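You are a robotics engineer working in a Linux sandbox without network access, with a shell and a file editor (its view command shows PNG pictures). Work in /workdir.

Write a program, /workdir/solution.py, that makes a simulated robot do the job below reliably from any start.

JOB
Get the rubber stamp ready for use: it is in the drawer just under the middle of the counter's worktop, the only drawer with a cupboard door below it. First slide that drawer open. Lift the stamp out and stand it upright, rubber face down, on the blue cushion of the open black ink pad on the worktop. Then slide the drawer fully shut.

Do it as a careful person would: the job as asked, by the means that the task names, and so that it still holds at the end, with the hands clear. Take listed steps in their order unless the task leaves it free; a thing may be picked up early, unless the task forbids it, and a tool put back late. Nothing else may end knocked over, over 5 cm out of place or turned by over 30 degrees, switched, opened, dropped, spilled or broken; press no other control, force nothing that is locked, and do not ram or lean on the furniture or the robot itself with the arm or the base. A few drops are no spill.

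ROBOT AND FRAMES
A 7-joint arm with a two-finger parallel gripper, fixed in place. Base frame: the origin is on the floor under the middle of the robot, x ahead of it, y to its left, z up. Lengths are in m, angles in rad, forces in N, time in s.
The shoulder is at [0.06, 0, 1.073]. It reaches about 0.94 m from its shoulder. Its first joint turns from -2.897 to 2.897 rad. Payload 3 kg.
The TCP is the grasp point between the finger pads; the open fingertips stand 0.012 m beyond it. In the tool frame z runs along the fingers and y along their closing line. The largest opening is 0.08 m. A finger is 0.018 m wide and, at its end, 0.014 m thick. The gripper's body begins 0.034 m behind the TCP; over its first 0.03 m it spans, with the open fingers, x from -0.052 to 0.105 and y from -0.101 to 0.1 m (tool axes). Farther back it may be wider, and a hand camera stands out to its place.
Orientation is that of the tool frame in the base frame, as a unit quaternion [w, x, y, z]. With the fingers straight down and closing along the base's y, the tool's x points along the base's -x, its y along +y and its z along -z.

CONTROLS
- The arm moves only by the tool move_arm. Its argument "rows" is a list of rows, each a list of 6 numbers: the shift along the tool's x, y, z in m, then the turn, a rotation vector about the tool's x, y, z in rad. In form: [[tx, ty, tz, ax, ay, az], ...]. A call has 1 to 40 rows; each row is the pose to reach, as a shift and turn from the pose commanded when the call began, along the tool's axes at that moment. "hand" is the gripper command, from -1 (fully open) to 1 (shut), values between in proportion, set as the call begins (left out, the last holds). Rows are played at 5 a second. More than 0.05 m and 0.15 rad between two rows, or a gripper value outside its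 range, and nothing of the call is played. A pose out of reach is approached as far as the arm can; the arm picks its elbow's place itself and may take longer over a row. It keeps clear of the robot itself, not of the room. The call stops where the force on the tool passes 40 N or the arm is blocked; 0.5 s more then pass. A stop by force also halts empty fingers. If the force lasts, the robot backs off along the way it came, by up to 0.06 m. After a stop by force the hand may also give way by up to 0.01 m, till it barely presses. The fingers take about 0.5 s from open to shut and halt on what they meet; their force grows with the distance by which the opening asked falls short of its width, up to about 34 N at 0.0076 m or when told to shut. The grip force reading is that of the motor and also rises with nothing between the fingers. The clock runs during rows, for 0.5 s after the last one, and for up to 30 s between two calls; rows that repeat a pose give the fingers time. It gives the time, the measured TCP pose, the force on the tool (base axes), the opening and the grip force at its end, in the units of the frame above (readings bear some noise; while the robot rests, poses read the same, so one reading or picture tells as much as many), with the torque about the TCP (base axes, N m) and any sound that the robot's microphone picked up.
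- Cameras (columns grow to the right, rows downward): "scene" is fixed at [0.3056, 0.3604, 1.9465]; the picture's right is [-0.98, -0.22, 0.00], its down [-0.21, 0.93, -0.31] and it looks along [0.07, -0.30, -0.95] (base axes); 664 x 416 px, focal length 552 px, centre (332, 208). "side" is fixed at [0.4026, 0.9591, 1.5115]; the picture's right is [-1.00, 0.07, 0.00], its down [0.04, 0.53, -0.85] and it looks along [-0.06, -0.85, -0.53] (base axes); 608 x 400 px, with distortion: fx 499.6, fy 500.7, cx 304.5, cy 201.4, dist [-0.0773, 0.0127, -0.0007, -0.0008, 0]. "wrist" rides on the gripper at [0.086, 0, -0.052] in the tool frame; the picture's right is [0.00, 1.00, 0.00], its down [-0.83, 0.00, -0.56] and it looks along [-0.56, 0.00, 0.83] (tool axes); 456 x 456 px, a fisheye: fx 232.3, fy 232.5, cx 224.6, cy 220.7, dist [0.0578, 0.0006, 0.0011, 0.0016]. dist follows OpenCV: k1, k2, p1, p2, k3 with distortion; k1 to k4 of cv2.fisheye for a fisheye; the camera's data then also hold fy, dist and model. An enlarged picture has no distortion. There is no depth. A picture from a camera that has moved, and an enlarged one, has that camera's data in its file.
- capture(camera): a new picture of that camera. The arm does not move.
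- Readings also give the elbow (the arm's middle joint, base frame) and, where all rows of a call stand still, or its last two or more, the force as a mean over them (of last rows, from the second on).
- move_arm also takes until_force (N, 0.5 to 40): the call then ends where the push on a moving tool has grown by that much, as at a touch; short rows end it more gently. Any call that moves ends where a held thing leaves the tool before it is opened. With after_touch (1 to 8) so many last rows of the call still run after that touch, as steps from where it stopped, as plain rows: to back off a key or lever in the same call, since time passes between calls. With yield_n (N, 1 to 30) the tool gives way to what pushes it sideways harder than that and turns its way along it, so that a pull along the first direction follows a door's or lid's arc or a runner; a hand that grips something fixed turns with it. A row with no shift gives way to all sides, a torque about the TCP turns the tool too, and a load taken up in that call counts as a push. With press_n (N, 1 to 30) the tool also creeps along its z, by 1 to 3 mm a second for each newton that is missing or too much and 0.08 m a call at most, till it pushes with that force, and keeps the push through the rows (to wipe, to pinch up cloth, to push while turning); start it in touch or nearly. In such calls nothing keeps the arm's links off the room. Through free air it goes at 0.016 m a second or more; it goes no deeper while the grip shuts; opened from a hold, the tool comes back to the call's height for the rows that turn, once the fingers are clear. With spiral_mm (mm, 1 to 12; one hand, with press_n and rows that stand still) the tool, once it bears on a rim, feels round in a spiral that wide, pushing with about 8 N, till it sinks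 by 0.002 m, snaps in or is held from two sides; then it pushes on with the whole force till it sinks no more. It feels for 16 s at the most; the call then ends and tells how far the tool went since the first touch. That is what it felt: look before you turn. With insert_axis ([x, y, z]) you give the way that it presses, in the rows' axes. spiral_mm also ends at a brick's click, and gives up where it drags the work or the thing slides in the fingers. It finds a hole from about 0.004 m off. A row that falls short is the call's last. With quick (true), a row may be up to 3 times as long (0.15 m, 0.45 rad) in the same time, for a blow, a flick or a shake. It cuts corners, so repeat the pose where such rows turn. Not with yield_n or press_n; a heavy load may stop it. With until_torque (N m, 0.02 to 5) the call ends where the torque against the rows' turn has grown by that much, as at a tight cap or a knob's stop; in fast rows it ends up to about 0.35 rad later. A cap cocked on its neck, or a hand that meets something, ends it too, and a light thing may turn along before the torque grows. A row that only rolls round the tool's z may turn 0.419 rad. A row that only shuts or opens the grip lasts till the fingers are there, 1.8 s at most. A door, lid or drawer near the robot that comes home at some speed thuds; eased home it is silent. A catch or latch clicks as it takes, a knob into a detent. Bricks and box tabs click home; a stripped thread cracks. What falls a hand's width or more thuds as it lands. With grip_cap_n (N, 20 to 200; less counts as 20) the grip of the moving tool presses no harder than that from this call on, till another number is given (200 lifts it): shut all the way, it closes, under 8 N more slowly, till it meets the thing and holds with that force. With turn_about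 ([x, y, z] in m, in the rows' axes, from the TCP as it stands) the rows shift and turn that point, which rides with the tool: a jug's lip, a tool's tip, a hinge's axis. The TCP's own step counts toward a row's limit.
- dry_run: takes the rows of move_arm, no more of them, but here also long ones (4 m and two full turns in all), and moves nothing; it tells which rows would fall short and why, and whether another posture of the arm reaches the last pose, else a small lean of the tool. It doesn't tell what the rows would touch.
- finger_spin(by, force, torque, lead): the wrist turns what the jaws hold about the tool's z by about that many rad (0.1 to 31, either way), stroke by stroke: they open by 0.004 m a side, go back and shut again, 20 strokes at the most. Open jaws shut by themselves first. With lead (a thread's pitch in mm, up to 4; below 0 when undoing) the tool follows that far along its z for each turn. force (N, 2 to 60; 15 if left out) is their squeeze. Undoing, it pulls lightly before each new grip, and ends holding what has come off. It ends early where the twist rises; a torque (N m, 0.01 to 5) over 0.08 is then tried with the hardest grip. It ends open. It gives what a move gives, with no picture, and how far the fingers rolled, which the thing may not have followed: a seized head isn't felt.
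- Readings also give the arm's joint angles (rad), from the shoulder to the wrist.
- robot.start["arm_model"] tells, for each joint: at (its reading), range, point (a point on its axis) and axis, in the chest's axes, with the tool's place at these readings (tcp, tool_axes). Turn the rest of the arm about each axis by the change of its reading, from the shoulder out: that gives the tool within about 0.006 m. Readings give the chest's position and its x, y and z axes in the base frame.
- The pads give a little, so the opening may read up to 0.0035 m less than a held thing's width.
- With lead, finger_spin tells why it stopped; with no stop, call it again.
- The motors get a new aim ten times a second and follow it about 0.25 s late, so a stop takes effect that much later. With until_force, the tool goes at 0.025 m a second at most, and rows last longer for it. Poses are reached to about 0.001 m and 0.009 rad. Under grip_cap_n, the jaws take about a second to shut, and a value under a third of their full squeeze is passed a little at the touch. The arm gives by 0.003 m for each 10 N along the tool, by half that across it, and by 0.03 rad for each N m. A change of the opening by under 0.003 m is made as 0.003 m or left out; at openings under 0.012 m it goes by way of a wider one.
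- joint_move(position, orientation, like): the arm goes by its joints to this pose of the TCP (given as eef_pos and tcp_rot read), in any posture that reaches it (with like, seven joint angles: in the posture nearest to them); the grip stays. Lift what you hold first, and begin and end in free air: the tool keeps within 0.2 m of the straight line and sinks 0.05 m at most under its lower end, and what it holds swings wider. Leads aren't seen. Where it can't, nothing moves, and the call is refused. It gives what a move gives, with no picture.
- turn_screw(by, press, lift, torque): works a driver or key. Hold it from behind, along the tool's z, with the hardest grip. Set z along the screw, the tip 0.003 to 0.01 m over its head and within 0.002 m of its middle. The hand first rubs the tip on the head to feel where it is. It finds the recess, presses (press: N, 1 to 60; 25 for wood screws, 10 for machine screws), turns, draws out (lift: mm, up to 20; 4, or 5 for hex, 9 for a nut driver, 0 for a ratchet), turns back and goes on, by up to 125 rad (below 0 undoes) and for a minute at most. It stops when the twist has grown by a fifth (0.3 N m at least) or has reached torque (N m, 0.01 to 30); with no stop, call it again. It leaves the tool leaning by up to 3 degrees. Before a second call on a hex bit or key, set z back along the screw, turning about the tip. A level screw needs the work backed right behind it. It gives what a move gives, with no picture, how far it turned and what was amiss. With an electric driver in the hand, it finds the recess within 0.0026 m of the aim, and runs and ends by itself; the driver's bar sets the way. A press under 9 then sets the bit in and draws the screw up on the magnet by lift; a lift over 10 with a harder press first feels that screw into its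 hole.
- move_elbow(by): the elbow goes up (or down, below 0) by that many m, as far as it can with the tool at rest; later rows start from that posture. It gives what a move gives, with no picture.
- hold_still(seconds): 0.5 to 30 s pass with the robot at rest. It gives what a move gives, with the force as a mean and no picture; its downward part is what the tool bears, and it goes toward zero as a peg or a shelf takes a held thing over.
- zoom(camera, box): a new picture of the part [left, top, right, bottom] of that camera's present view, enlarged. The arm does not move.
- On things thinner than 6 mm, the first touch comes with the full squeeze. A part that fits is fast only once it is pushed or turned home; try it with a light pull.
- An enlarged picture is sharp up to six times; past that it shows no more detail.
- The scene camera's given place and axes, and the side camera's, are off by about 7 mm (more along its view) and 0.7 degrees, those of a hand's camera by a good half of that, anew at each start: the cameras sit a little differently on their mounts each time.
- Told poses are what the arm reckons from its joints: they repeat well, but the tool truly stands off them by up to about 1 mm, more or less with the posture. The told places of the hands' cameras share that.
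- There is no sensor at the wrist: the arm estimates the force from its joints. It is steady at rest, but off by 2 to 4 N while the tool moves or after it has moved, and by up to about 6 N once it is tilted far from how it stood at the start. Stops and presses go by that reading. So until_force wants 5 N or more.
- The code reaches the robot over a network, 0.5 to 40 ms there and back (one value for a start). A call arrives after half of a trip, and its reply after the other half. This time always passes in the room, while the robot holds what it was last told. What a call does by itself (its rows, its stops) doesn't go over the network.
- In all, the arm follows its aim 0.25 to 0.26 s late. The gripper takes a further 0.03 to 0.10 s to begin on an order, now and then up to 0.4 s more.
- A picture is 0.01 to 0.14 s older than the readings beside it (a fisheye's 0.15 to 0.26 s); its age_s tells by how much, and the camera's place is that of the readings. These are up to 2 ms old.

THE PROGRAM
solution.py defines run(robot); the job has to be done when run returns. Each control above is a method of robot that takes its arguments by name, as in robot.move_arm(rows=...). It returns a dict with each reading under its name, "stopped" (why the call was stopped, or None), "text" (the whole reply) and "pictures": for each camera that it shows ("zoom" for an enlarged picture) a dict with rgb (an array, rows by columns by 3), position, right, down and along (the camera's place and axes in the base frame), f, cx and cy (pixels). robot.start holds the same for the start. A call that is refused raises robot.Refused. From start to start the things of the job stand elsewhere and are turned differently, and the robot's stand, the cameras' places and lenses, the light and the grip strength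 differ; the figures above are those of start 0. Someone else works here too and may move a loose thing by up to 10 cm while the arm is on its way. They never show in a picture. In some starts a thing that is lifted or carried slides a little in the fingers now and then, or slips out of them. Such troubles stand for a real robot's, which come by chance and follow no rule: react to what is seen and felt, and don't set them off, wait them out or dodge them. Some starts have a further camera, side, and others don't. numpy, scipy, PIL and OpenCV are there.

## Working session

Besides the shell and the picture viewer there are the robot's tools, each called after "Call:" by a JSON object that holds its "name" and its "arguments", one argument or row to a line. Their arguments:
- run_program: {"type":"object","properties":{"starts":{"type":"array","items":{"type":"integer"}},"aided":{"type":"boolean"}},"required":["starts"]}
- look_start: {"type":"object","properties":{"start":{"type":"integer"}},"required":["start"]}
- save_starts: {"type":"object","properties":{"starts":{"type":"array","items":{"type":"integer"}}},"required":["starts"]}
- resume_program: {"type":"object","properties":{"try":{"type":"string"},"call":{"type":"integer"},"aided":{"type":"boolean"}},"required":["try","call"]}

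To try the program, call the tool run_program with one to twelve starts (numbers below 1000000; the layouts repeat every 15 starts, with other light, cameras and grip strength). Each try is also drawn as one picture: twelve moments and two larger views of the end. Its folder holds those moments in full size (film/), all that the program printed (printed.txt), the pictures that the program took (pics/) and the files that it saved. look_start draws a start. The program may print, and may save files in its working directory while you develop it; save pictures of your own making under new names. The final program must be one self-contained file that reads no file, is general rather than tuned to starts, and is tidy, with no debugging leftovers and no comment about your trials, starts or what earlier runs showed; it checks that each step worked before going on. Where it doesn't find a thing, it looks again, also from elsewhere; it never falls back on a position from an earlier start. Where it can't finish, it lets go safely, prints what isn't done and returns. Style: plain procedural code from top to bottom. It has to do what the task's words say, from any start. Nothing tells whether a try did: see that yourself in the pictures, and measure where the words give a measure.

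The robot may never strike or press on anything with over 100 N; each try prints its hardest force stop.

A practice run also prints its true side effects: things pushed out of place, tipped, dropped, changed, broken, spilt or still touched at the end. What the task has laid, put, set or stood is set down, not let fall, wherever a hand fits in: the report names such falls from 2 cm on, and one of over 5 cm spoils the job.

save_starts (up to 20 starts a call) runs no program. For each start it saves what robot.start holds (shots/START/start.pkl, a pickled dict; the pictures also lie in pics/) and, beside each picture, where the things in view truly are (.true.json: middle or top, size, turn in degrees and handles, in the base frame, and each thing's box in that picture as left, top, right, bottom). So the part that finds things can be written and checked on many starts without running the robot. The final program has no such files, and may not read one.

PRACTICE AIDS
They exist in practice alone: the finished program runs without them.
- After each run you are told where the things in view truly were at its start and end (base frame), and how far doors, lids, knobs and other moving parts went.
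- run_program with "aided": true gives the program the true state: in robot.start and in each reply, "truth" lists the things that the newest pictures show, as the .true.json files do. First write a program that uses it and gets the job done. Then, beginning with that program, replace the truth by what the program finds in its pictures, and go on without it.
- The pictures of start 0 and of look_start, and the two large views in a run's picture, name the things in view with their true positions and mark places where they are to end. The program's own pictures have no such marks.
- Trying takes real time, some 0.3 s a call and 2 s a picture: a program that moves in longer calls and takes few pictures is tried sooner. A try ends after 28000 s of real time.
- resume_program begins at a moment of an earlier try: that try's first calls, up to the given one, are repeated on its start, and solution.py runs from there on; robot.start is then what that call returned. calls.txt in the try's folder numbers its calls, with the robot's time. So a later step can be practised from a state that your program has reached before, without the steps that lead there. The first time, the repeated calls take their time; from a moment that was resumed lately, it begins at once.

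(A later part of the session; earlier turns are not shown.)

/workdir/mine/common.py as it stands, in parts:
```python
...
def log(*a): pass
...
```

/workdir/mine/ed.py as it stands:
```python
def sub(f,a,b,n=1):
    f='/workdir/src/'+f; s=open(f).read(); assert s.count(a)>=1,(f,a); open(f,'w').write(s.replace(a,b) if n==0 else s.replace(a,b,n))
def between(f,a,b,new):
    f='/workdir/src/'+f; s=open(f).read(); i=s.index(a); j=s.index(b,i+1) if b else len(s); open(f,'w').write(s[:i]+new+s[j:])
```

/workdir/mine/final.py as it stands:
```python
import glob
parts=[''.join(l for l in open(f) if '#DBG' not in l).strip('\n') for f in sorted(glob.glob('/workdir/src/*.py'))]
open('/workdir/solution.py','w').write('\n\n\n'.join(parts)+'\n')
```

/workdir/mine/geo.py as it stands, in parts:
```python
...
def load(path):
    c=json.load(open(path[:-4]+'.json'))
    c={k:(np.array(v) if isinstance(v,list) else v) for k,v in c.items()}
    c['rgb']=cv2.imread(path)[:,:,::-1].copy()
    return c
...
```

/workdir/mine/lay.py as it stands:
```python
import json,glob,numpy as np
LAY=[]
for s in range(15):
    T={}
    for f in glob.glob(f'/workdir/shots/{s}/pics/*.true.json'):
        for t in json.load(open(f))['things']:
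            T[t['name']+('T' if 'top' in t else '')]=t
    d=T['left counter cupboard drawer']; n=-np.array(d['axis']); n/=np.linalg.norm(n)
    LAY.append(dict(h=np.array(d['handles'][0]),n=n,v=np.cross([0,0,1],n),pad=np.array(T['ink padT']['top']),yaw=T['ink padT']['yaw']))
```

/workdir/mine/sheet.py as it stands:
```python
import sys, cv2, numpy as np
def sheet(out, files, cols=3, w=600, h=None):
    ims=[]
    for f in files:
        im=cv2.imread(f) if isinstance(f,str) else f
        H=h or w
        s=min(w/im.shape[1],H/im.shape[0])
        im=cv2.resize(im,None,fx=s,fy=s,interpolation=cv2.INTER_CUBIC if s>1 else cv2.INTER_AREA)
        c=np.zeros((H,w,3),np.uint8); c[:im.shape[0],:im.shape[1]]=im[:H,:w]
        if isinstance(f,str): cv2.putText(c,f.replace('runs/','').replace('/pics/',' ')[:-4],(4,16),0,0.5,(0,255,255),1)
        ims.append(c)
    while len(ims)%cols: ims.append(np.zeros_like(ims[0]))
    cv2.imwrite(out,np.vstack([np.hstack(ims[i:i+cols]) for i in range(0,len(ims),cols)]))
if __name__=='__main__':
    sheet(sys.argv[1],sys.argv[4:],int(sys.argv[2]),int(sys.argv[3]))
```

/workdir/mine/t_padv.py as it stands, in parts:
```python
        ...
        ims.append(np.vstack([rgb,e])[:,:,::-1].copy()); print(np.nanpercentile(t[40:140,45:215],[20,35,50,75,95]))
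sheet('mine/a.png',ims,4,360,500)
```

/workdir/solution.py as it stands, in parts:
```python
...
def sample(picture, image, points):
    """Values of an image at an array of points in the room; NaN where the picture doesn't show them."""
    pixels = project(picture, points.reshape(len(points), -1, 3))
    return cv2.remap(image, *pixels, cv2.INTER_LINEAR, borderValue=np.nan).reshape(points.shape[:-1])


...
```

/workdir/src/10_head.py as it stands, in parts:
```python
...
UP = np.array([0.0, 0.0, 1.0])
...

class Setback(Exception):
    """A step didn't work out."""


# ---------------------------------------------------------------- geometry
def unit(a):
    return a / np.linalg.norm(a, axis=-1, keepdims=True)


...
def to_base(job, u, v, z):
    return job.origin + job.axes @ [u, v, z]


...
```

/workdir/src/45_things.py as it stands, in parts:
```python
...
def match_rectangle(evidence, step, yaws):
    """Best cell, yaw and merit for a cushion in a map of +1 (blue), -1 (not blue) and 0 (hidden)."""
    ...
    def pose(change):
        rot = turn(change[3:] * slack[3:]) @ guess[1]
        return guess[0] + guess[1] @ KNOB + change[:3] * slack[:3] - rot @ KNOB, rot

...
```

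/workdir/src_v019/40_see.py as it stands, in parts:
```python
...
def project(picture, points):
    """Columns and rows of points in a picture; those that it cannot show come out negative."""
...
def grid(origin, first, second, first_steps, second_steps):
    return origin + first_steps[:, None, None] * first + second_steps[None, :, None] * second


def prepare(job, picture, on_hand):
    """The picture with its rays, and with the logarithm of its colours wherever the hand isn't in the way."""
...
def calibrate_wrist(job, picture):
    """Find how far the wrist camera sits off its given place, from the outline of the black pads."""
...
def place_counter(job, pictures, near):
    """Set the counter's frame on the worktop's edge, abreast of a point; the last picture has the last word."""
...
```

```bash
cd /workdir && cat mine/ed.py && grep -n "THINGS_Z\|CARRY_Z\|CLEAR_Z\|MIDDLE_U\|REGRIP_AT\|STAND\b\|BLOCK_REACH" src/*.py | cut -c1-170 && grep -n "match_rectangle(np" src/*.py
```

```text
def sub(f,a,b,n=1):
    f='/workdir/src/'+f; s=open(f).read(); assert s.count(a)>=1,(f,a); open(f,'w').write(s.replace(a,b) if n==0 else s.replace(a,b,n))
def between(f,a,b,new):
    f='/workdir/src/'+f; s=open(f).read(); i=s.index(a); j=s.index(b,i+1) if b else len(s); open(f,'w').write(s[:i]+new+s[j:])
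src/10_head.py:30:BLOCK_REACH = np.array([0.031, 0.016, 0.0085])
src/10_head.py:36:THINGS_Z = 1.005
src/10_head.py:37:CARRY_Z = 1.012
src/10_head.py:38:CLEAR_Z = 1.07
src/10_head.py:39:MIDDLE_U = -0.16
src/10_head.py:40:REGRIP_AT = 0.15
src/10_head.py:41:STAND = np.array([[-0.2, -0.13, 0.68], [0.160, 0.214, 0.74]])
src/20_model.py:77:    own = [STAND, [(-0.19, 0.145, 0.7), (-0.14, 0.195, 2.0)]]
src/30_move.py:59:        rooms = [clearance(job, path[1:-2], furniture(job.opening, z)).min() for z in (CUSHION_Z, THINGS_Z)]
src/45_things.py:91:    lowest = min(rot[2] @ BLOCK_MIDDLE - np.abs(rot[2]) @ BLOCK_REACH, rot[2] @ KNOB - STEM_RADII[-1])
src/50_plan.py:13:    return [(to_base(job, u, v, max(z, CLEAR_Z)), rot), (near, rot), (place, rot)]
src/50_plan.py:22:    height = CARRY_Z - 0.15 * care * in_drawer.all()
src/50_plan.py:26:            u, v = min(u + care * (MIDDLE_U - u), -0.09), v * (1 - care)
src/50_plan.py:51:    block = BLOCK_MIDDLE + BLOCK_REACH * list(product(np.linspace(-1, 1, 9), (-1, 0, 1), (-1, 1)))
src/50_plan.py:73:        holds += [(np.mean(ends, 0), across, 2 * BLOCK_REACH @ np.abs(across @ rot), 0.5)] if ends else []
src/50_plan.py:122:    middle = to_base(job, MIDDLE_U, 0, 0)
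src/50_plan.py:129:    at_rest = upright(stamp) and np.linalg.norm(stamp[0] - to_base(job, MIDDLE_U, 0, DRAWER_FLOOR_Z)) < 0.05
src/60_drawer.py:19:    rim = np.array([(x, y, 0) for x in np.linspace(*STAND[:, 0], 40) for y in np.linspace(*STAND[:, 1], 40)])
src/60_drawer.py:31:            holds = (0, first), (REGRIP_AT, first), (REGRIP_AT, second), (opening, second)
src/60_drawer.py:36:        openings = np.interp(range(21), [2, 5, 9, 15], [0, REGRIP_AT, REGRIP_AT, opening])
src/60_drawer.py:93:        bring_drawer_to(job, REGRIP_AT, first)
src/60_drawer.py:115:        bring_drawer_to(job, REGRIP_AT, second)
src/70_stamp.py:152:    if job.pose[0][2] < CLEAR_Z:
src/45_things.py:30:        cell, yaw, merit = match_rectangle(np.nan_to_num(sample(picture, evidence, points)), step, yaw + np.radians(turns))
```

```bash
cd /workdir && python3 - <<'E'
exec(open('/workdir/mine/ed.py').read())
sub('45_things.py',"""        cell, yaw, merit = match_rectangle(np.nan_to_num(sample(picture, evidence, points)), step, yaw + np.radians(turns))
""","""        from_above = np.nan_to_num(sample(picture, evidence, points))
        cell, yaw, merit = match_rectangle(from_above, step, yaw + np.radians(turns))
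""")
between('10_head.py',"THINGS_Z = 1.005","\n\n\nclass Setback","""THINGS_Z = 1.005    # top of the taller things on the worktop
CARRY_Z = 1.012     # height of the hand while it carries the stamp
CLEAR_Z = 1.07      # height at which the empty hand is clear of things
MIDDLE_U = -0.16    # middle of the open drawer's uncovered part
REGRIP_AT = 0.15    # opening from which the hand has room to turn on the handle
STAND = np.array([[-0.2, -0.13, 0.68], [0.160, 0.214, 0.74]])    # the robot's stand, in the base frame""")
sub('10_head.py',"BLOCK_REACH = np.array([0.031, 0.016, 0.0085])","BLOCK_REACH = np.array([0.031, 0.016, 0.0085])    # half size with the rubber and the label")
E
python3 mine/final.py && python3 -m py_compile solution.py && awk 'length>120{print FILENAME": "FNR": "length}' solution.py; sed -n 10,46p solution.py; grep -n "truth\|DBG\|open(" solution.py; cp solution.py mine/solution_final_a.py; md5sum solution.py
```

```text
from scipy.spatial.transform import Rotation, Slerp
from scipy.special import expit

UP = np.array([0.0, 0.0, 1.0])

# The counter, in m. Its frame has the origin on the floor under the middle of the shut drawer's
# handle, which is flush with the worktop's edge; u points into the counter, v to the left, z up.
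WORKTOP_Z = 0.910
HANDLE_Z = 0.796
FRONT_U = 0.040
PLINTH_Z = 0.155
DRAWER_FLOOR_Z = 0.759
DRAWER_HALF_WIDTH = 0.204
DRAWER_TRAVEL = 0.465

# The ink pad's cushion, and the stamp, whose frame is on its rubber face with x along the block.
CUSHION_Z = 0.924
CUSHION_SIZE = np.array([0.102, 0.064])
RUBBER_HALF = np.array([0.029, 0.014])
BLOCK_MIDDLE, BLOCK_HALF = 0.0085 * UP, np.array([0.030, 0.0138, 0.0075])
BLOCK_REACH = np.array([0.031, 0.016, 0.0085])    # half size with the rubber and the label
LABEL_MIDDLE, LABEL_HALF = np.array([0, 0.016, 0.0097]), np.array([0.024, 0.0005, 0.005])
STEM_Z = np.linspace(0.02, 0.0597, 12)
STEM_RADII = np.interp(STEM_Z, [0.02, 0.034, 0.05, 0.0597], [0.0084, 0.0066, 0.0116, 0.0155])
KNOB, STAMP_MIDDLE = 0.061 * UP, 0.034 * UP

THINGS_Z = 1.005    # top of the taller things on the worktop
CARRY_Z = 1.012     # height of the hand while it carries the stamp
CLEAR_Z = 1.07      # height at which the empty hand is clear of things
MIDDLE_U = -0.16    # middle of the open drawer's uncovered part
REGRIP_AT = 0.15    # opening from which the hand has room to turn on the handle
STAND = np.array([[-0.2, -0.13, 0.68], [0.160, 0.214, 0.74]])    # the robot's stand, in the base frame


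class Setback(Exception):
    """A step didn't work out."""

cd3f1a4d863ebbb462d7d8789ac99d29  solution.py
```

Call:
{"name": "run_program", "arguments": {
  "starts": [105,106,107,108,109,110,111,112],
  "aided": false
}}

```text
start 105: the program ran to its end; ended at 144 s after 64 calls; force stops 0; side effects: none; picture: runs/022_start105/film.png
truly, at the start (base frame, m): left counter cupboard drawer middle [0.876, 0.297, 0.779], slid to 0.0 (shut 0.0, open 0.475); ink pad top [0.737, -0.053, 0.924], turned -41.0 degrees; ink pad middle [0.761, -0.025, 0.918], turned -41.0 degrees; kitchen scale tare button middle [0.742, 0.195, 0.929], slid to -0.0 (shut 0.0, open 0.002); kitchen scale middle [0.828, 0.25, 0.919], turned -90.0 degrees
truly, at the end (base frame, m): left counter cupboard drawer middle [0.875, 0.297, 0.779], slid to 0.0004 (shut 0.0, open 0.475); rubber stamp middle [0.738, -0.053, 0.963], turned -41.0 degrees; ink pad top [0.737, -0.053, 0.924], turned -41.0 degrees; kitchen scale tare button middle [0.742, 0.195, 0.929], slid to -0.0 (shut 0.0, open 0.002); kitchen scale middle [0.828, 0.25, 0.919], turned -90.0 degrees; scoop middle [0.778, 0.58, 0.931], turned -90.0 degrees; ink pad middle [0.761, -0.025, 0.918], turned -41.0 degrees
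truly, parts that move: left counter cupboard drawer slides from 0 (shut) to 475 (open) mm: 0 at the start, 0 to 463.2 on the way, 0.4 at the end; kitchen scale tare button slides from 0 (shut) to 2 (open) mm: -0 at the start, -0 to -0 on the way, -0 at the end; left counter cupboard door turns from 0 (shut) to 94 (open) degrees: 0 at the start, 0 to 0 on the way, 0 at the end; cash box key turns from 0 (shut) to 90 (open) degrees: 0 at the start, 0 to 0 on the way, 0 at the end
The stamp stands on the cushion and the drawer is shut.

start 106: the program ran to its end; ended at 136 s after 62 calls; force stops 0; side effects: none; picture: runs/022_start106/film.png
truly, at the start (base frame, m): left counter cupboard drawer middle [0.9, -0.126, 0.779], slid to 0.0 (shut 0.0, open 0.475); ink pad top [0.606, -0.173, 0.924], turned -138.0 degrees; ink pad middle [0.63, -0.2, 0.918], turned -138.0 degrees; coin middle [0.373, -0.444, 0.911], turned -125.0 degrees; kitchen scale tare button middle [0.733, -0.104, 0.929], slid to -0.0 (shut 0.0, open 0.002); coin middle [0.345, -0.501, 0.911], turned -175.0 degrees; coin middle [0.409, -0.522, 0.911], turned 135.0 degrees
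truly, at the end (base frame, m): left counter cupboard drawer middle [0.9, -0.126, 0.779], slid to 0.0 (shut 0.0, open 0.475); rubber stamp middle [0.606, -0.175, 0.963], turned 43.0 degrees; ink pad top [0.606, -0.173, 0.924], turned -138.0 degrees; kitchen scale tare button middle [0.733, -0.104, 0.929], slid to -0.0 (shut 0.0, open 0.002); kitchen scale middle [0.833, -0.126, 0.919], turned -135.0 degrees; ink pad middle [0.63, -0.2, 0.918], turned -138.0 degrees; scoop middle [1.031, 0.143, 0.931], turned -135.0 degrees
truly, parts that move: left counter cupboard drawer slides from 0 (shut) to 475 (open) mm: 0 at the start, 0 to 463.7 on the way, 0 at the end; kitchen scale tare button slides from 0 (shut) to 2 (open) mm: -0 at the start, -0 to -0 on the way, -0 at the end; left counter cupboard door turns from 0 (shut) to 94 (open) degrees: 0 at the start, 0 to 0 on the way, 0 at the end
The stamp stands on the cushion and the drawer is shut.

start 107: the program ran to its end; ended at 132 s after 60 calls; force stops 0; side effects: none; picture: runs/022_start107/film.png
truly, at the start (base frame, m): left counter cupboard drawer middle [0.726, 0.548, 0.779], slid to 0.0 (shut 0.0, open 0.475); ink pad top [0.736, 0.194, 0.924], turned -141.0 degrees
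truly, at the end (base frame, m): left counter cupboard drawer middle [0.726, 0.548, 0.779], slid to -0.0 (shut 0.0, open 0.475); rubber stamp middle [0.736, 0.195, 0.963], turned -140.0 degrees; ink pad top [0.736, 0.194, 0.924], turned -141.0 degrees; kitchen scale tare button middle [0.592, 0.445, 0.929], slid to -0.0 (shut 0.0, open 0.002); kitchen scale middle [0.678, 0.5, 0.919], turned -90.0 degrees; scoop middle [0.628, 0.83, 0.931], turned -90.0 degrees
truly, parts that move: left counter cupboard drawer slides from 0 (shut) to 475 (open) mm: 0 at the start, 0 to 462 on the way, -0 at the end; kitchen scale tare button slides from 0 (shut) to 2 (open) mm: -0 at the start, -0 to -0 on the way, -0 at the end; left counter cupboard door turns from 0 (shut) to 94 (open) degrees: 0 at the start, 0 to 0 on the way, 0 at the end; cash box key turns from 0 (shut) to 90 (open) degrees: 0 at the start, 0 to 0 on the way, 0 at the end; cash box lid turns from 0 (shut) to 105 (open) degrees: -0 at the start, -0 to -0 on the way, -0 at the end
The stamp stands on the cushion and the drawer is shut.

start 108: the program ran to its end; ended at 173 s after 82 calls; force stops 0; side effects: none; picture: runs/022_start108/film.png
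truly, at the start (base frame, m): left counter cupboard drawer middle [0.826, 0.448, 0.779], slid to 0.0 (shut 0.0, open 0.475); ink pad top [0.754, 0.004, 0.924], turned -179.0 degrees; kitchen scale tare button middle [0.692, 0.345, 0.929], slid to -0.0 (shut 0.0, open 0.002); kitchen scale middle [0.778, 0.4, 0.919], turned -90.0 degrees; ink pad middle [0.755, -0.032, 0.918], turned -179.0 degrees
truly, at the end (base frame, m): left counter cupboard drawer middle [0.826, 0.448, 0.779], slid to -0.0 (shut 0.0, open 0.475); rubber stamp middle [0.754, 0.006, 0.963], turned -180.0 degrees; ink pad top [0.754, 0.004, 0.924], turned -179.0 degrees; kitchen scale tare button middle [0.692, 0.345, 0.929], slid to -0.0 (shut 0.0, open 0.002); kitchen scale middle [0.778, 0.4, 0.919], turned -90.0 degrees; scoop middle [0.728, 0.73, 0.931], turned -90.0 degrees
truly, parts that move: left counter cupboard drawer slides from 0 (shut) to 475 (open) mm: 0 at the start, 0 to 447.7 on the way, -0 at the end; kitchen scale tare button slides from 0 (shut) to 2 (open) mm: -0 at the start, -0 to -0 on the way, -0 at the end; left counter cupboard door turns from 0 (shut) to 94 (open) degrees: 0 at the start, 0 to 0 on the way, 0 at the end; cash box key turns from 0 (shut) to 90 (open) degrees: 0 at the start, 0 to 0 on the way, 0 at the end; cash box lid turns from 0 (shut) to 105 (open) degrees: -0 at the start, -0 to -0 on the way, -0 at the end
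The stamp stands on the cushion and the drawer is shut.

start 109: the program ran to its end; ended at 276 s after 123 calls; force stops 0; side effects: none; picture: runs/022_start109/film.png
truly, at the start (base frame, m): left counter cupboard drawer middle [0.498, -0.725, 0.779], slid to 0.0 (shut 0.0, open 0.475); ink pad top [0.009, -0.626, 0.924], turned -76.0 degrees
truly, at the end (base frame, m): left counter cupboard drawer middle [0.498, -0.725, 0.779], slid to 0.0 (shut 0.0, open 0.475); rubber stamp middle [0.01, -0.625, 0.963], turned 105.0 degrees; ink pad top [0.009, -0.626, 0.924], turned -76.0 degrees; kitchen scale tare button middle [0.395, -0.592, 0.929], slid to -0.0 (shut 0.0, open 0.002); kitchen scale middle [0.45, -0.678, 0.919], turned -180.0 degrees; scoop middle [0.78, -0.628, 0.931], turned -180.0 degrees
truly, parts that move: left counter cupboard drawer slides from 0 (shut) to 475 (open) mm: 0 at the start, 0 to 463.2 on the way, 0 at the end; kitchen scale tare button slides from 0 (shut) to 2 (open) mm: -0 at the start, -0 to -0 on the way, -0 at the end; left counter cupboard door turns from 0 (shut) to 94 (open) degrees: 0 at the start, 0 to 0 on the way, 0 at the end; cash box key turns from 0 (shut) to 90 (open) degrees: 0 at the start, 0 to 0 on the way, 0 at the end; cash box lid turns from 0 (shut) to 105 (open) degrees: -0 at the start, -0 to -0 on the way, -0 at the end
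Trying again: stopped in row 20: the held thing left the tool; the commanded pose is now the measured one
The stamp stands on the cushion and the drawer is shut.

start 110: the program ran to its end; ended at 133 s after 60 calls; force stops 0; side effects: none; picture: runs/022_start110/film.png
truly, at the start (base frame, m): left counter cupboard drawer middle [0.676, 0.597, 0.779], slid to 0.0 (shut 0.0, open 0.475); ink pad top [0.619, 0.238, 0.924], turned -22.0 degrees
truly, at the end (base frame, m): left counter cupboard drawer middle [0.676, 0.597, 0.779], slid to -0.0 (shut 0.0, open 0.475); rubber stamp middle [0.619, 0.236, 0.963], turned -21.0 degrees; ink pad top [0.619, 0.238, 0.924], turned -22.0 degrees; kitchen scale tare button middle [0.542, 0.495, 0.929], slid to -0.0 (shut 0.0, open 0.002); kitchen scale middle [0.628, 0.55, 0.919], turned -90.0 degrees; scoop middle [0.578, 0.88, 0.931], turned -90.0 degrees
truly, parts that move: left counter cupboard drawer slides from 0 (shut) to 475 (open) mm: 0 at the start, 0 to 447.9 on the way, -0 at the end; kitchen scale tare button slides from 0 (shut) to 2 (open) mm: -0 at the start, -0 to -0 on the way, -0 at the end; left counter cupboard door turns from 0 (shut) to 94 (open) degrees: 0 at the start, 0 to 0 on the way, 0 at the end; cash box lid turns from 0 (shut) to 105 (open) degrees: -0 at the start, -0 to -0 on the way, -0 at the end; cash box key turns from 0 (shut) to 90 (open) degrees: 0 at the start, 0 to 0 on the way, 0 at the end
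The stamp stands on the cushion and the drawer is shut.

start 111: the program ran to its end; ended at 53 s after 22 calls; force stops 0; side effects: none; picture: runs/022_start111/film.png
truly, at the start (base frame, m): left counter cupboard drawer middle [0.876, 0.297, 0.779], slid to 0.0 (shut 0.0, open 0.475); ink pad top [0.688, -0.177, 0.924], turned -53.0 degrees; ink pad middle [0.717, -0.155, 0.918], turned -53.0 degrees
truly, at the end (base frame, m): left counter cupboard drawer middle [0.876, 0.297, 0.779], slid to 0.0 (shut 0.0, open 0.475); ink pad top [0.688, -0.177, 0.924], turned -53.0 degrees; kitchen scale tare button middle [0.742, 0.195, 0.929], slid to -0.0 (shut 0.0, open 0.002); kitchen scale middle [0.828, 0.25, 0.919], turned -90.0 degrees; ink pad middle [0.717, -0.155, 0.918], turned -53.0 degrees
truly, parts that move: left counter cupboard drawer slides from 0 (shut) to 475 (open) mm: 0 at the start, 0 to 0 on the way, 0 at the end; kitchen scale tare button slides from 0 (shut) to 2 (open) mm: -0 at the start, -0 to -0 on the way, -0 at the end; left counter cupboard door turns from 0 (shut) to 94 (open) degrees: 0 at the start, 0 to 0 on the way, 0 at the end; middle counter cupboard door turns from 0 (shut) to 94 (open) degrees: 0 at the start, 0 to 0 on the way, 0 at the end
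Stopped: the fingers missed the handle. Not done: open the drawer, stand the stamp on the cushion, shut the drawer.

start 112: the program ran to its end; ended at 142 s after 64 calls; force stops 0; side effects: none; picture: runs/022_start112/film.png
truly, at the start (base frame, m): left counter cupboard drawer middle [0.776, 0.547, 0.779], slid to 0.0 (shut 0.0, open 0.475); ink pad top [0.944, 0.091, 0.924], turned -8.0 degrees
truly, at the end (base frame, m): left counter cupboard drawer middle [0.776, 0.547, 0.779], slid to -0.0 (shut 0.0, open 0.475); rubber stamp middle [0.947, 0.093, 0.963], turned 170.0 degrees; ink pad top [0.944, 0.091, 0.924], turned -8.0 degrees; kitchen scale tare button middle [0.642, 0.445, 0.929], slid to -0.0 (shut 0.0, open 0.002); kitchen scale middle [0.728, 0.5, 0.919], turned -90.0 degrees; scoop middle [0.678, 0.83, 0.931], turned -90.0 degrees
truly, parts that move: left counter cupboard drawer slides from 0 (shut) to 475 (open) mm: 0 at the start, 0 to 463 on the way, -0 at the end; kitchen scale tare button slides from 0 (shut) to 2 (open) mm: -0 at the start, -0 to -0 on the way, -0 at the end; left counter cupboard door turns from 0 (shut) to 94 (open) degrees: 0 at the start, 0 to 0 on the way, 0 at the end; cash box key turns from 0 (shut) to 90 (open) degrees: 0 at the start, 0 to 0 on the way, 0 at the end; cash box lid turns from 0 (shut) to 105 (open) degrees: -0 at the start, -0 to -0 on the way, -0 at the end
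The stamp stands on the cushion and the drawer is shut.
```

View /workdir/runs/022_start111/film.png

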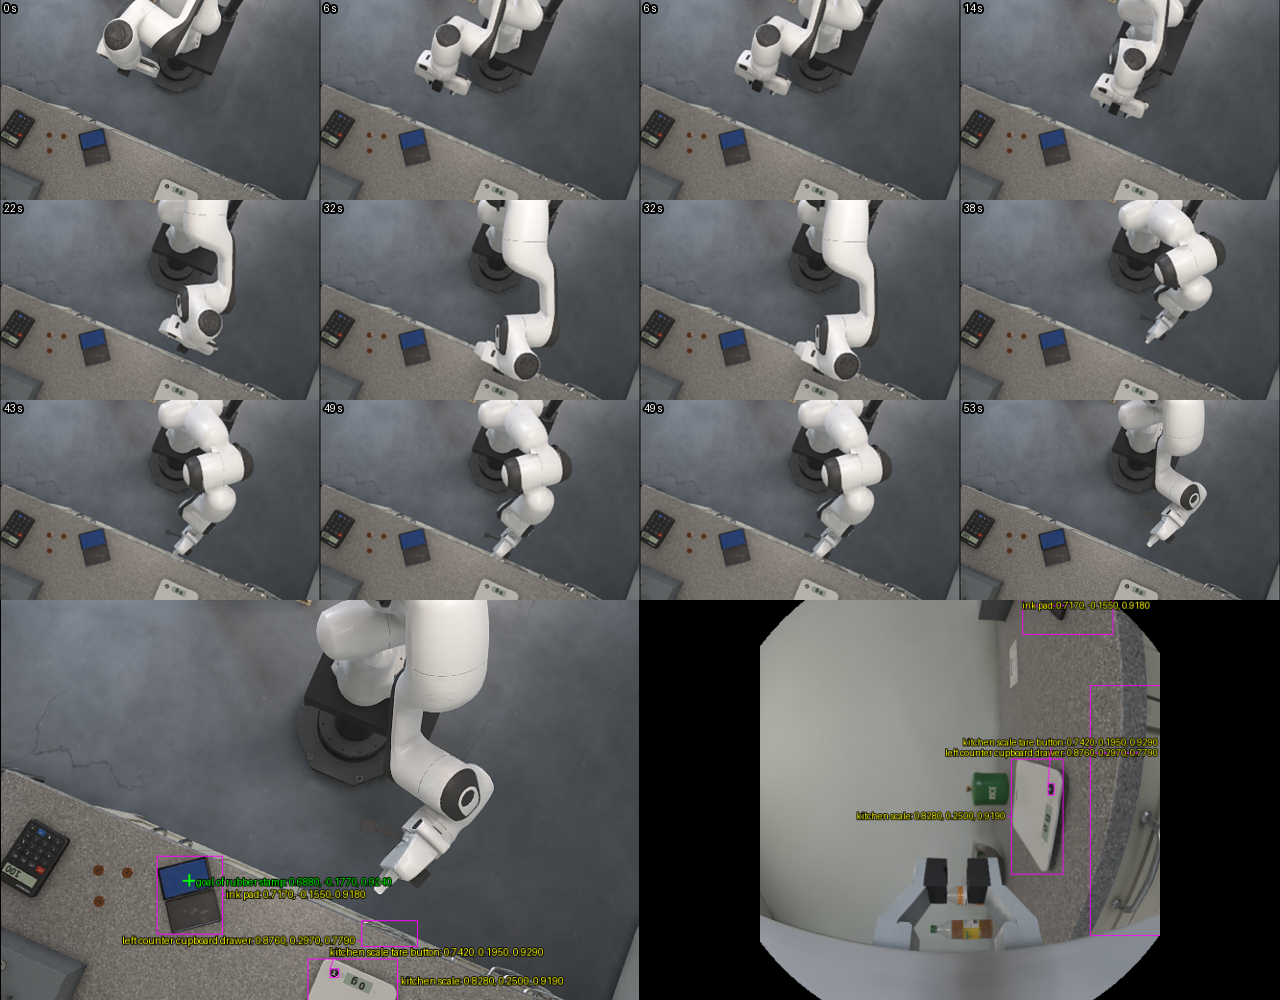

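```bash
cd /workdir/runs/022_start111 && ls . pics film && cut -c1-420 calls.txt
```

```text
.:
calls.txt
film
film.png
pics
printed.txt
solution.py

film:
00_0s.png
01_6s.png
02_6s.png
03_14s.png
04_22s.png
05_32s.png
06_32s.png
07_38s.png
08_43s.png
09_49s.png
10_49s.png
11_53s.png

pics:
000_scene.json
000_scene.png
000_side.json
000_side.png
000_wrist.json
000_wrist.png
004_wrist.json
004_wrist.png
008_wrist.json
008_wrist.png
012_wrist.json
012_wrist.png
1 6.3 s joint_move
2 7.3 s joint_move
3 7.3 s capture
4 13.5 s joint_move
5 14.8 s joint_move
6 14.8 s capture
7 22.2 s joint_move
8 23.6 s joint_move
9 23.6 s capture
10 31.7 s joint_move
11 32.7 s joint_move
12 34.5 s joint_move
13 36.3 s joint_move
14 37.6 s move_arm
15 42.1 s move_arm
16 43.5 s move_arm
17 45.0 s move_arm
18 46.1 s move_arm
19 47.5 s move_arm
20 48.6 s move_arm
21 49.7 s move_arm
22 53.2 s move_arm
```

```bash
cd /workdir/runs/022_start111 && python3 -c "
from PIL import Image
ims=[Image.open(f'pics/{n}_wrist.png') for n in ('004','008','012')]
W=Image.new('RGB',(684*3,684))
for i,m in enumerate(ims): W.paste(m.resize((684,684)),(684*i,0))
W.save('/workdir/mine/v111.png')
"; cat pics/004_wrist.json; echo; cat pics/008_wrist.json; echo; cat pics/012_wrist.json; ls /workdir/mine
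```

```text
{"position": [0.3532, -0.1066, 1.069], "right": [-0.0011, 1.0, -0.0023], "down": [0.4114, 0.0026, 0.9115], "along": [0.9115, 0.0001, -0.4114], "f": 232.3, "cx": 224.6, "cy": 220.7, "fy": 232.5, "dist": [0.0578, 0.0006, 0.0011, 0.0016], "model": "fisheye", "age_s": 0.198}
{"position": [0.3478, 0.1663, 1.0687], "right": [0.0108, 0.9999, -0.0039], "down": [0.4097, -0.0008, 0.9122], "along": [0.9122, -0.0115, -0.4097], "f": 232.3, "cx": 224.6, "cy": 220.7, "fy": 232.5, "dist": [0.0578, 0.0006, 0.0011, 0.0016], "model": "fisheye", "age_s": 0.192}
{"position": [0.5274, 0.1825, 1.0922], "right": [0.0075, 1.0, -0.0023], "down": [0.8266, -0.0048, 0.5628], "along": [0.5627, -0.0061, -0.8267], "f": 232.3, "cx": 224.6, "cy": 220.7, "fy": 232.5, "dist": [0.0578, 0.0006, 0.0011, 0.0016], "model": "fisheye", "age_s": 0.21}a.png
aided.py
all_scene.png
all_side.png
all_wrist.png
b.png
base.py
build.sh
build_aided.sh
common.py
dbg.py
ed.py
feas.py
feas2.py
final.py
geo.py
inject.py
inject2.py
kin.py
lay.py
lg.sh
only_find.py
sheet.py
solution_final_a.py
stampdata.pkl
sum.sh
t11.py
t_cal.py
t_col.py
t_cover.py
t_crop.py
t_drops.py
t_edge.py
t_fine.py
t_fit.py
t_handle.py
t_height.py
t_height2.py
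t_mix.py
t_model.py
t_model2.py
t_model3.py
t_over.py
t_padv.py
t_prof.py
t_shape.py
t_stamp.py
t_top.py
testplan.py
testplan2.py
testpull.py
v111.png
```

View /workdir/mine/v111.png

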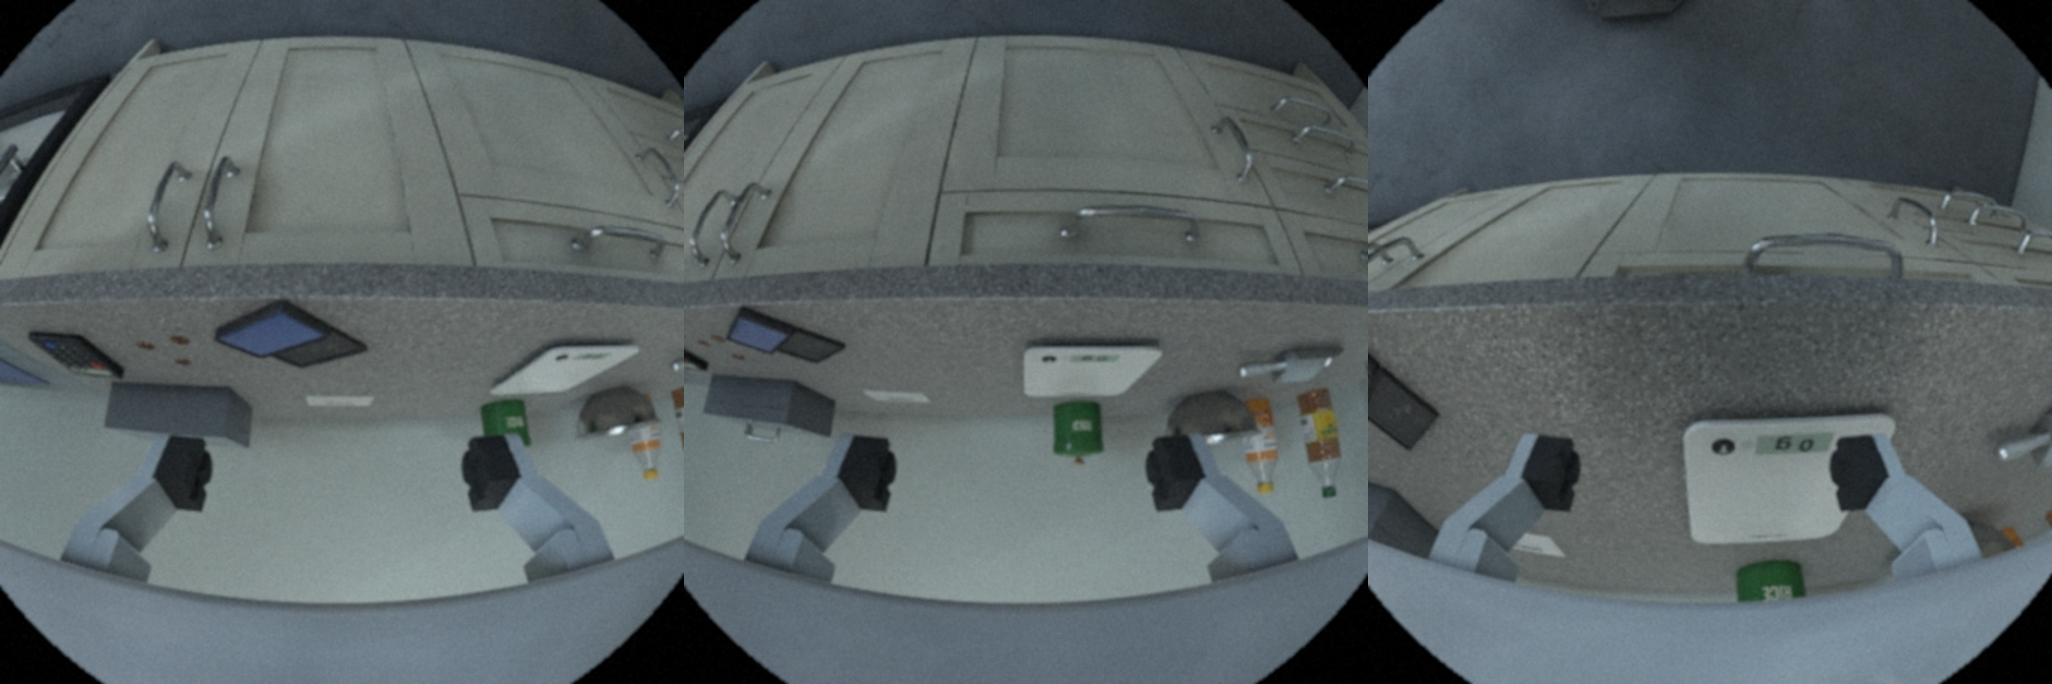

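```bash
cd /workdir && cat mine/common.py; echo ------; cat mine/t_handle.py; echo ------; cat mine/t_edge.py | head -60; ls runs | sed 's/_start.*//' | sort | uniq -c | tr '\n' ' '; ls shots | tr '\n' ' '; cat src/40*.py | grep -n DBG
```

```text
import sys,time,pickle,glob,json; sys.path.insert(0,'/workdir/mine')
from lay import LAY
from sheet import sheet
import geo
for f in sorted(glob.glob('/workdir/src/*.py')): exec(open(f).read())
np.set_printoptions(precision=3,suppress=True,linewidth=200)
def log(*a): pass
def startjob(i):
    st=pickle.load(open(f'/workdir/shots/{i}/start.pkl','rb'))
    job=SimpleNamespace(robot=SimpleNamespace(start=st),camera_shift=np.zeros(3),opening=0.0,grasp=None,stamp_near=None,clicked=False,failed_grips=[])
    job.shoulder=np.array([.06,0,1.073]); note(job,st); return job
def truecounter(job,i):
    L=LAY[i%15]; job.origin=L['h']*[1,1,0]; job.axes=np.column_stack([L['n'],L['v'],UP])
------
exec(open('mine/common.py').read())
ims=[]
for i in range(60):
    job=startjob(i); truecounter(job,i); P=job.robot.start['pictures']
    calibrate_wrist(job,P['wrist']); p=prepare(job,P['wrist'],True)
    v,m,H,vs=find_handle(job,p)
    near=np.abs(vs)<0.02; st=np.abs(vs-0.47)<0.03
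    H=np.nan_to_num(H,nan=-1)
    print('%d v=%.3f m=%.2f top %.2f/%.2f stack %.2f/%.2f'%(i,v,m,H[near,0].max(),H[near,1:].max(),H[st,0].max(),H[st,1:].max()),end=' | ' if i%2==0 else '\n')
------
exec(open('mine/common.py').read())
for i in range(60):
    job=startjob(i); P=job.robot.start['pictures']; L=LAY[i%15]
    pics=[prepare(job,P[k],k=='wrist') for k in ('scene','wrist')]
    H=np.radians(np.arange(-180,180,1.5)); D=np.arange(0.2,1.0,0.008)
    t=time.time(); a,d,V=find_counter(job,pics,H,D)
    ta=heading(L['n']); td=L['h']@L['n']+EDGE_U
    far=(np.abs(H-ta)>0.15)[:,None]|(np.abs(D-td)>0.05)[None]
    print(i,'%.1f %.0f  best %.0f other %.0f  %.1fs'%(np.degrees(a-ta),1000*(d-td),V.max(),V[far].max(),time.time()-t), end=' | ' if i%3<2 else '\n')
      1 002       1 003       2 004       6 005       8 006       1 007       1 010       2 011       3 012       8 013       3 014      12 015       8 016       8 017      12 018      12 019       6 020       3 021       8 022 0 1 10 11 12 13 14 15 16 17 18 19 2 20 21 22 23 24 25 26 27 28 29 3 30 31 32 33 34 35 36 37 38 39 4 40 41 42 43 44 45 46 47 48 49 5 50 51 52 53 54 55 56 57 58 59 6 7 8 9 89:    log("calib", shift, float(fits.max()))  #DBG
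138:    log("handle", vs[merit.argmax()], float(merit.max()), float(merit[np.abs(vs - vs[merit.argmax()]) > 0.1].max()))  #DBG
164:        log("counter", job.origin, np.degrees(heading(job.axes[:, 0])))  #DBG
```

```bash
cd /workdir && cat mine/lay.py | head -40; ls runs/022_start105/pics | tr '\n' ' '; ls runs/018_start33/pics | tr '\n' ' '; head -12 runs/018_start33/log.txt 2>/dev/null; grep -h "^handle\| handle " runs/0{18,19,20,21}*/log.txt | head -100
```

```text
import json,glob,numpy as np
LAY=[]
for s in range(15):
    T={}
    for f in glob.glob(f'/workdir/shots/{s}/pics/*.true.json'):
        for t in json.load(open(f))['things']:
            T[t['name']+('T' if 'top' in t else '')]=t
    d=T['left counter cupboard drawer']; n=-np.array(d['axis']); n/=np.linalg.norm(n)
    LAY.append(dict(h=np.array(d['handles'][0]),n=n,v=np.cross([0,0,1],n),pad=np.array(T['ink padT']['top']),yaw=T['ink padT']['yaw']))
000_scene.json 000_scene.png 000_side.json 000_side.png 000_wrist.json 000_wrist.png 004_wrist.json 004_wrist.png 008_wrist.json 008_wrist.png 012_wrist.json 012_wrist.png 016_wrist.json 016_wrist.png 032_wrist.json 032_wrist.png 036_wrist.json 036_wrist.png 037_wrist.json 037_wrist.png 045_wrist.json 045_wrist.png 047_wrist.json 047_wrist.png 056_wrist.json 056_wrist.png 063_wrist.json 063_wrist.png 064_wrist.json 064_wrist.png 000_scene.json 000_scene.png 000_side.json 000_side.png 000_wrist.json 000_wrist.png 004_wrist.json 004_wrist.png 008_wrist.json 008_wrist.png 012_wrist.json 012_wrist.png 029_wrist.json 029_wrist.png 034_wrist.json 034_wrist.png 035_wrist.json 035_wrist.png 037_wrist.json 037_wrist.png 042_wrist.json 042_wrist.png 044_wrist.json 044_wrist.png 049_wrist.json 049_wrist.png 053_wrist.json 053_wrist.png 057_wrist.json 057_wrist.png 062_wrist.json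 062_wrist.png 063_wrist.json 063_wrist.png 064_scene.json 064_scene.png 065_wrist.json 065_wrist.png 073_wrist.json 073_wrist.png 075_wrist.json 075_wrist.png 080_wrist.json 080_wrist.png 084_wrist.json 084_wrist.png 088_wrist.json 088_wrist.png 092_wrist.json 092_wrist.png 093_wrist.json 093_wrist.png 094_wrist.json 094_wrist.png calib [ 0.001  0.002 -0.006] 0.8623
swing 0.0800 [ 0.751 -0.366  0.346  2.554 -0.697  0.739  1.576]
swing 0.0800 [ 0.751 -0.366  0.346  2.554 -0.697  0.739  1.576]
jm [0.321 0.383 1.137] [ 0.885 -0.371  0.192  2.336 -0.342  1.069  1.315] -> t=4.1 [0.3216, 0.383, 1.137] F=[-0.2, 0.7, 0.8] gap=0.08 q=[0.916, -0.367, 0.164, 2.335, -0.354, 1.073, 1.325]  
jm [0.324 0.386 1.07 ] [ 0.751 -0.366  0.346  2.554 -0.697  0.739  1.576] -> t=5.3 [0.3234, 0.3854, 1.0701] F=[0.4, 1.5, 0.5] gap=0.08 q=[0.78, -0.361, 0.319, 2.55, -0.71, 0.754, 1.588]  
handle 0.0570 0.3482 0.0501
counter [0.574 0.442 0.   ] 0.2000
swing 0.0800 [ 0.934 -0.188  0.229  2.381 -0.785  0.826  1.675]
swing 0.0800 [ 0.934 -0.188  0.229  2.381 -0.785  0.826  1.675]
jm [0.324 0.414 1.071] [ 0.857 -0.275  0.274  2.465 -0.747  0.79   1.631] -> t=9.7 [0.324, 0.4139, 1.071] F=[0.8, 0.2, 0.2] gap=0.08 q=[0.822, -0.278, 0.307, 2.466, -0.738, 0.784, 1.628]  
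jm [0.324 0.442 1.07 ] [ 0.934 -0.188  0.229  2.381 -0.785  0.826  1.675] -> t=10.6 [0.3243, 0.4417, 1.0702] F=[-0.2, 0.7, 0.5] gap=0.08 q=[0.941, -0.188, 0.223, 2.379, -0.782, 0.831, 1.677]  
handle 0.0060 0.4055 0.0603
handle 0.0570 0.3482 0.0501
handle 0.0060 0.4055 0.0603
handle 0.1560 0.2760 0.1271
handle 0.0030 0.3311 0.1164
handle 0.1500 0.3779 0.1373
handle 0.0090 0.4080 0.0670
handle 0.0060 0.4900 0.0562
handle 0.0030 0.4967 0.0688
handle 0.3900 0.2357 0.1951
handle 0.0030 0.4357 0.1268
handle 0.4560 0.2915 0.1636
handle 0.0060 0.3432 0.0657
handle -0.1860 0.4483 0.1136
handle -0.0060 0.4504 0.0778
handle 0.1830 0.3687 0.1443
handle 0.0090 0.3963 0.1247
handle -0.0330 0.4426 0.0000
handle -0.0060 0.4011 0.0006
handle 0.3810 0.3405 0.1506
handle 0.0060 0.3863 0.1132
handle -0.0150 0.4165 0.0472
handle 0.0000 0.3950 0.0547
handle 0.3810 0.4672 0.0509
handle 0.0060 0.4545 0.0714
handle 0.0180 0.3491 0.0701
handle 0.0000 0.3712 0.0837
handle 0.3090 0.3325 0.0253
handle 0.0090 0.3229 0.0440
handle 0.4200 0.2867 0.0610
handle 0.0000 0.3728 0.0238
handle -0.0450 0.4499 0.0000
handle 0.0000 0.3789 0.1345
handle 0.4020 0.3415 0.1459
handle 0.0060 0.4137 0.0794
handle 0.3660 0.3355 0.0516
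handle 0.0090 0.3494 0.0680
handle 0.1560 0.2458 0.1496
handle 0.1170 0.1745 0.1643
handle 0.0030 0.2903 0.1311
handle 0.2730 0.2945 0.1355
handle 0.0090 0.3078 0.0335
handle 0.0900 0.3146 0.1305
handle 0.0060 0.3347 0.1330
handle 0.0810 0.3382 0.0335
handle 0.0000 0.4259 0.1142
handle 0.0870 0.3621 0.0829
handle 0.0000 0.3579 0.0028
handle 0.0750 0.2733 0.1469
handle 0.0060 0.3437 0.0274
handle 0.2010 0.3768 0.0177
handle -0.0030 0.3757 0.1401
handle -0.0450 0.3620 0.0870
handle 0.0030 0.3485 0.0755
handle 0.1620 0.3724 0.1144
handle 0.0030 0.3370 0.1229
handle 0.0420 0.3354 0.1392
handle 0.0000 0.3485 0.0964
handle 0.4110 0.3972 0.0726
handle 0.0030 0.4236 0.0106
handle 0.4410 0.3027 0.1557
handle 0.0060 0.3946 0.0567
handle 0.3060 0.3863 0.0855
handle 0.0090 0.4051 0.0717
handle 0.0780 0.3134 0.1420
handle 0.0030 0.3269 0.0967
handle 0.0390 0.3508 0.1091
handle 0.0030 0.3608 0.0997
```

```bash
cd /workdir && cat > mine/hdata.py <<'E'
exec(open('/workdir/mine/common.py').read())
from PIL import Image
import re,os
def loadpic(f):
    d=json.load(open(f[:-4]+'.json'))
    p={k:(np.array(v) if isinstance(v,list) else v) for k,v in d.items()}
    p['rgb']=np.array(Image.open(f).convert('RGB')); return p
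def toolpose(p):
    y=p['right']; z=-0.56*p['down']+0.83*p['along']; z=unit(z); x=unit(np.cross(y,z)); y=np.cross(z,x)
    R=np.column_stack([x,y,z]); return p['position']-R@[0.086,0,-0.052],R
def setreading(job,p,gap=0.08):
    pl,R=toolpose(p); x,y,z,w=Rotation.from_matrix(R).as_quat()
    job.reading={'eef_pos':pl,'tcp_rot':[w,x,y,z],'finger_gap':gap,'text':''}; job.pose=(pl,R)
def runjob(d):
    s=int(d.split('start')[-1])
    job=SimpleNamespace(camera_shift=np.zeros(3),opening=0.0)
    p0=loadpic(d+'/pics/000_wrist.png'); setreading(job,p0); calibrate_wrist(job,p0)
    start=[prepare(job,loadpic(f),'wrist' in f) for f in sorted(glob.glob(d+'/pics/000_*.png'))]
    L=LAY[s%15]; fronts=[]; steep=[]
    for f in sorted(glob.glob(d+'/pics/*_wrist.png'))[1:]:
        p=loadpic(f); setreading(job,p)
        if p['along']@L['n']>0.8 and abs(p['right'][2])<0.1 and not steep: fronts.append(prepare(job,p,True)); fronts[-1]['file']=f
        else:
            if abs(p['right'][2])<0.1 and abs((job.pose[0]-L['h'])@L['n']+0.01)<0.03: steep.append(prepare(job,p,True)); steep[-1]['file']=f
            break
    return s,job,start,fronts,steep
if __name__=='__main__' and len(sys.argv)>1:
    out=[];seen=set()
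    for d in sorted(glob.glob('/workdir/runs/0*_start*'))[::-1]:
        s=int(d.split('start')[-1])
        if s in seen or not os.path.exists(d+'/pics/000_wrist.png'): continue
        s,job,start,fronts,steep=runjob(d)
        if not fronts: continue
        seen.add(s); L=LAY[s%15]; pics=list(start)
        for p in fronts+steep:
            pics.append(p); place_counter(job,pics,L['h'])
            q={k:v for k,v in p.items() if k not in('rays','log')}
            out.append(dict(s=s,pic=q,mask=np.isnan(p['log'][...,0]),origin=job.origin.copy(),axes=job.axes.copy(),steep=any(p is t for t in steep)))
        print(s,len(fronts),len(steep),end=' | ',flush=True)
    pickle.dump(out,open('/workdir/mine/hdata.pkl','wb'))
E
time python3 mine/hdata.py go
```

```text
112 2 1 | 111 2 1 | 110 2 1 | 109 2 1 | 108 2 1 | 107 2 1 | 106 2 1 | 105 3 1 | 60 2 1 | 56 2 1 | 29 2 1 | 62 2 1 | 61 2 1 | 59 2 1 | 58 2 1 | 57 2 1 | 55 2 1 | 54 2 1 | 53 2 1 | 52 2 1 | 51 3 1 | 50 2 1 | 49 2 1 | 48 2 1 | 47 2 1 | 46 2 1 | 45 2 1 | 44 2 1 | 43 2 1 | 42 2 1 | 41 2 1 | 40 2 1 | 39 2 1 | 38 2 1 | 37 2 1 | 36 2 1 | 35 2 1 | 34 2 1 | 33 2 1 | 6 2 1 | 32 2 1 | 31 2 1 | 30 2 1 | 3 2 1 | 26 2 1 | 24 2 1 | 9 2 1 | 7 2 1 | 13 3 1 | 12 2 1 | 11 2 1 | 10 2 1 | 
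Still running in the background as job /tmp/bash_jobs.1000/8da4dd502abf (pid 8345).
```

```bash
cd /workdir && cat > mine/h1.py <<'E'
exec(open('/workdir/mine/common.py').read())
D=pickle.load(open('/workdir/mine/hdata.pkl','rb'))
for d in D:
    p=d['pic']; p['log']=np.log(p['rgb'].astype(np.float32)+6); p['log'][d['mask']]=np.nan
    d['job']=SimpleNamespace(origin=d['origin'],axes=d['axes'])
    d['off']=(p['position']-d['origin'])@d['axes'][:,1]
    d['du']=(d['origin']-LAY[d['s']%15]['h'])@d['axes'][:,0]
E
cat > mine/h2.py <<'E'
exec(open('/workdir/mine/h1.py').read())
F=[d for d in D if not d['steep']]
print(len(F), np.percentile([d['du'] for d in F],[0,5,50,95,100]))
tiles=[]
for d in [d for d in F if abs(d['off'])<0.15][:48]:
    p=d['pic']; job=d['job']
    pts=grid(to_base(job,0.04,0,0),UP,-job.axes[:,1],np.arange(0.86,0.66,-0.0015),np.arange(-0.3,0.3,0.0015))
    im=cv2.remap(p['rgb'],*project(p,pts),cv2.INTER_LINEAR).astype(float)
    im=np.clip(im/np.median(im,(0,1))*150,0,255).astype(np.uint8)
    cv2.putText(im,'%d %.2f'%(d['s'],d['off']),(2,128),0,0.4,(255,0,0)); tiles.append(im)
rows=[np.hstack(tiles[i:i+4]) for i in range(0,36,4)]
cv2.imwrite('mine/a.png',np.vstack(rows)[...,::-1])
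E
python3 mine/h2.py
```

```text
136 [-0.013 -0.008 -0.001  0.005  0.009]
```

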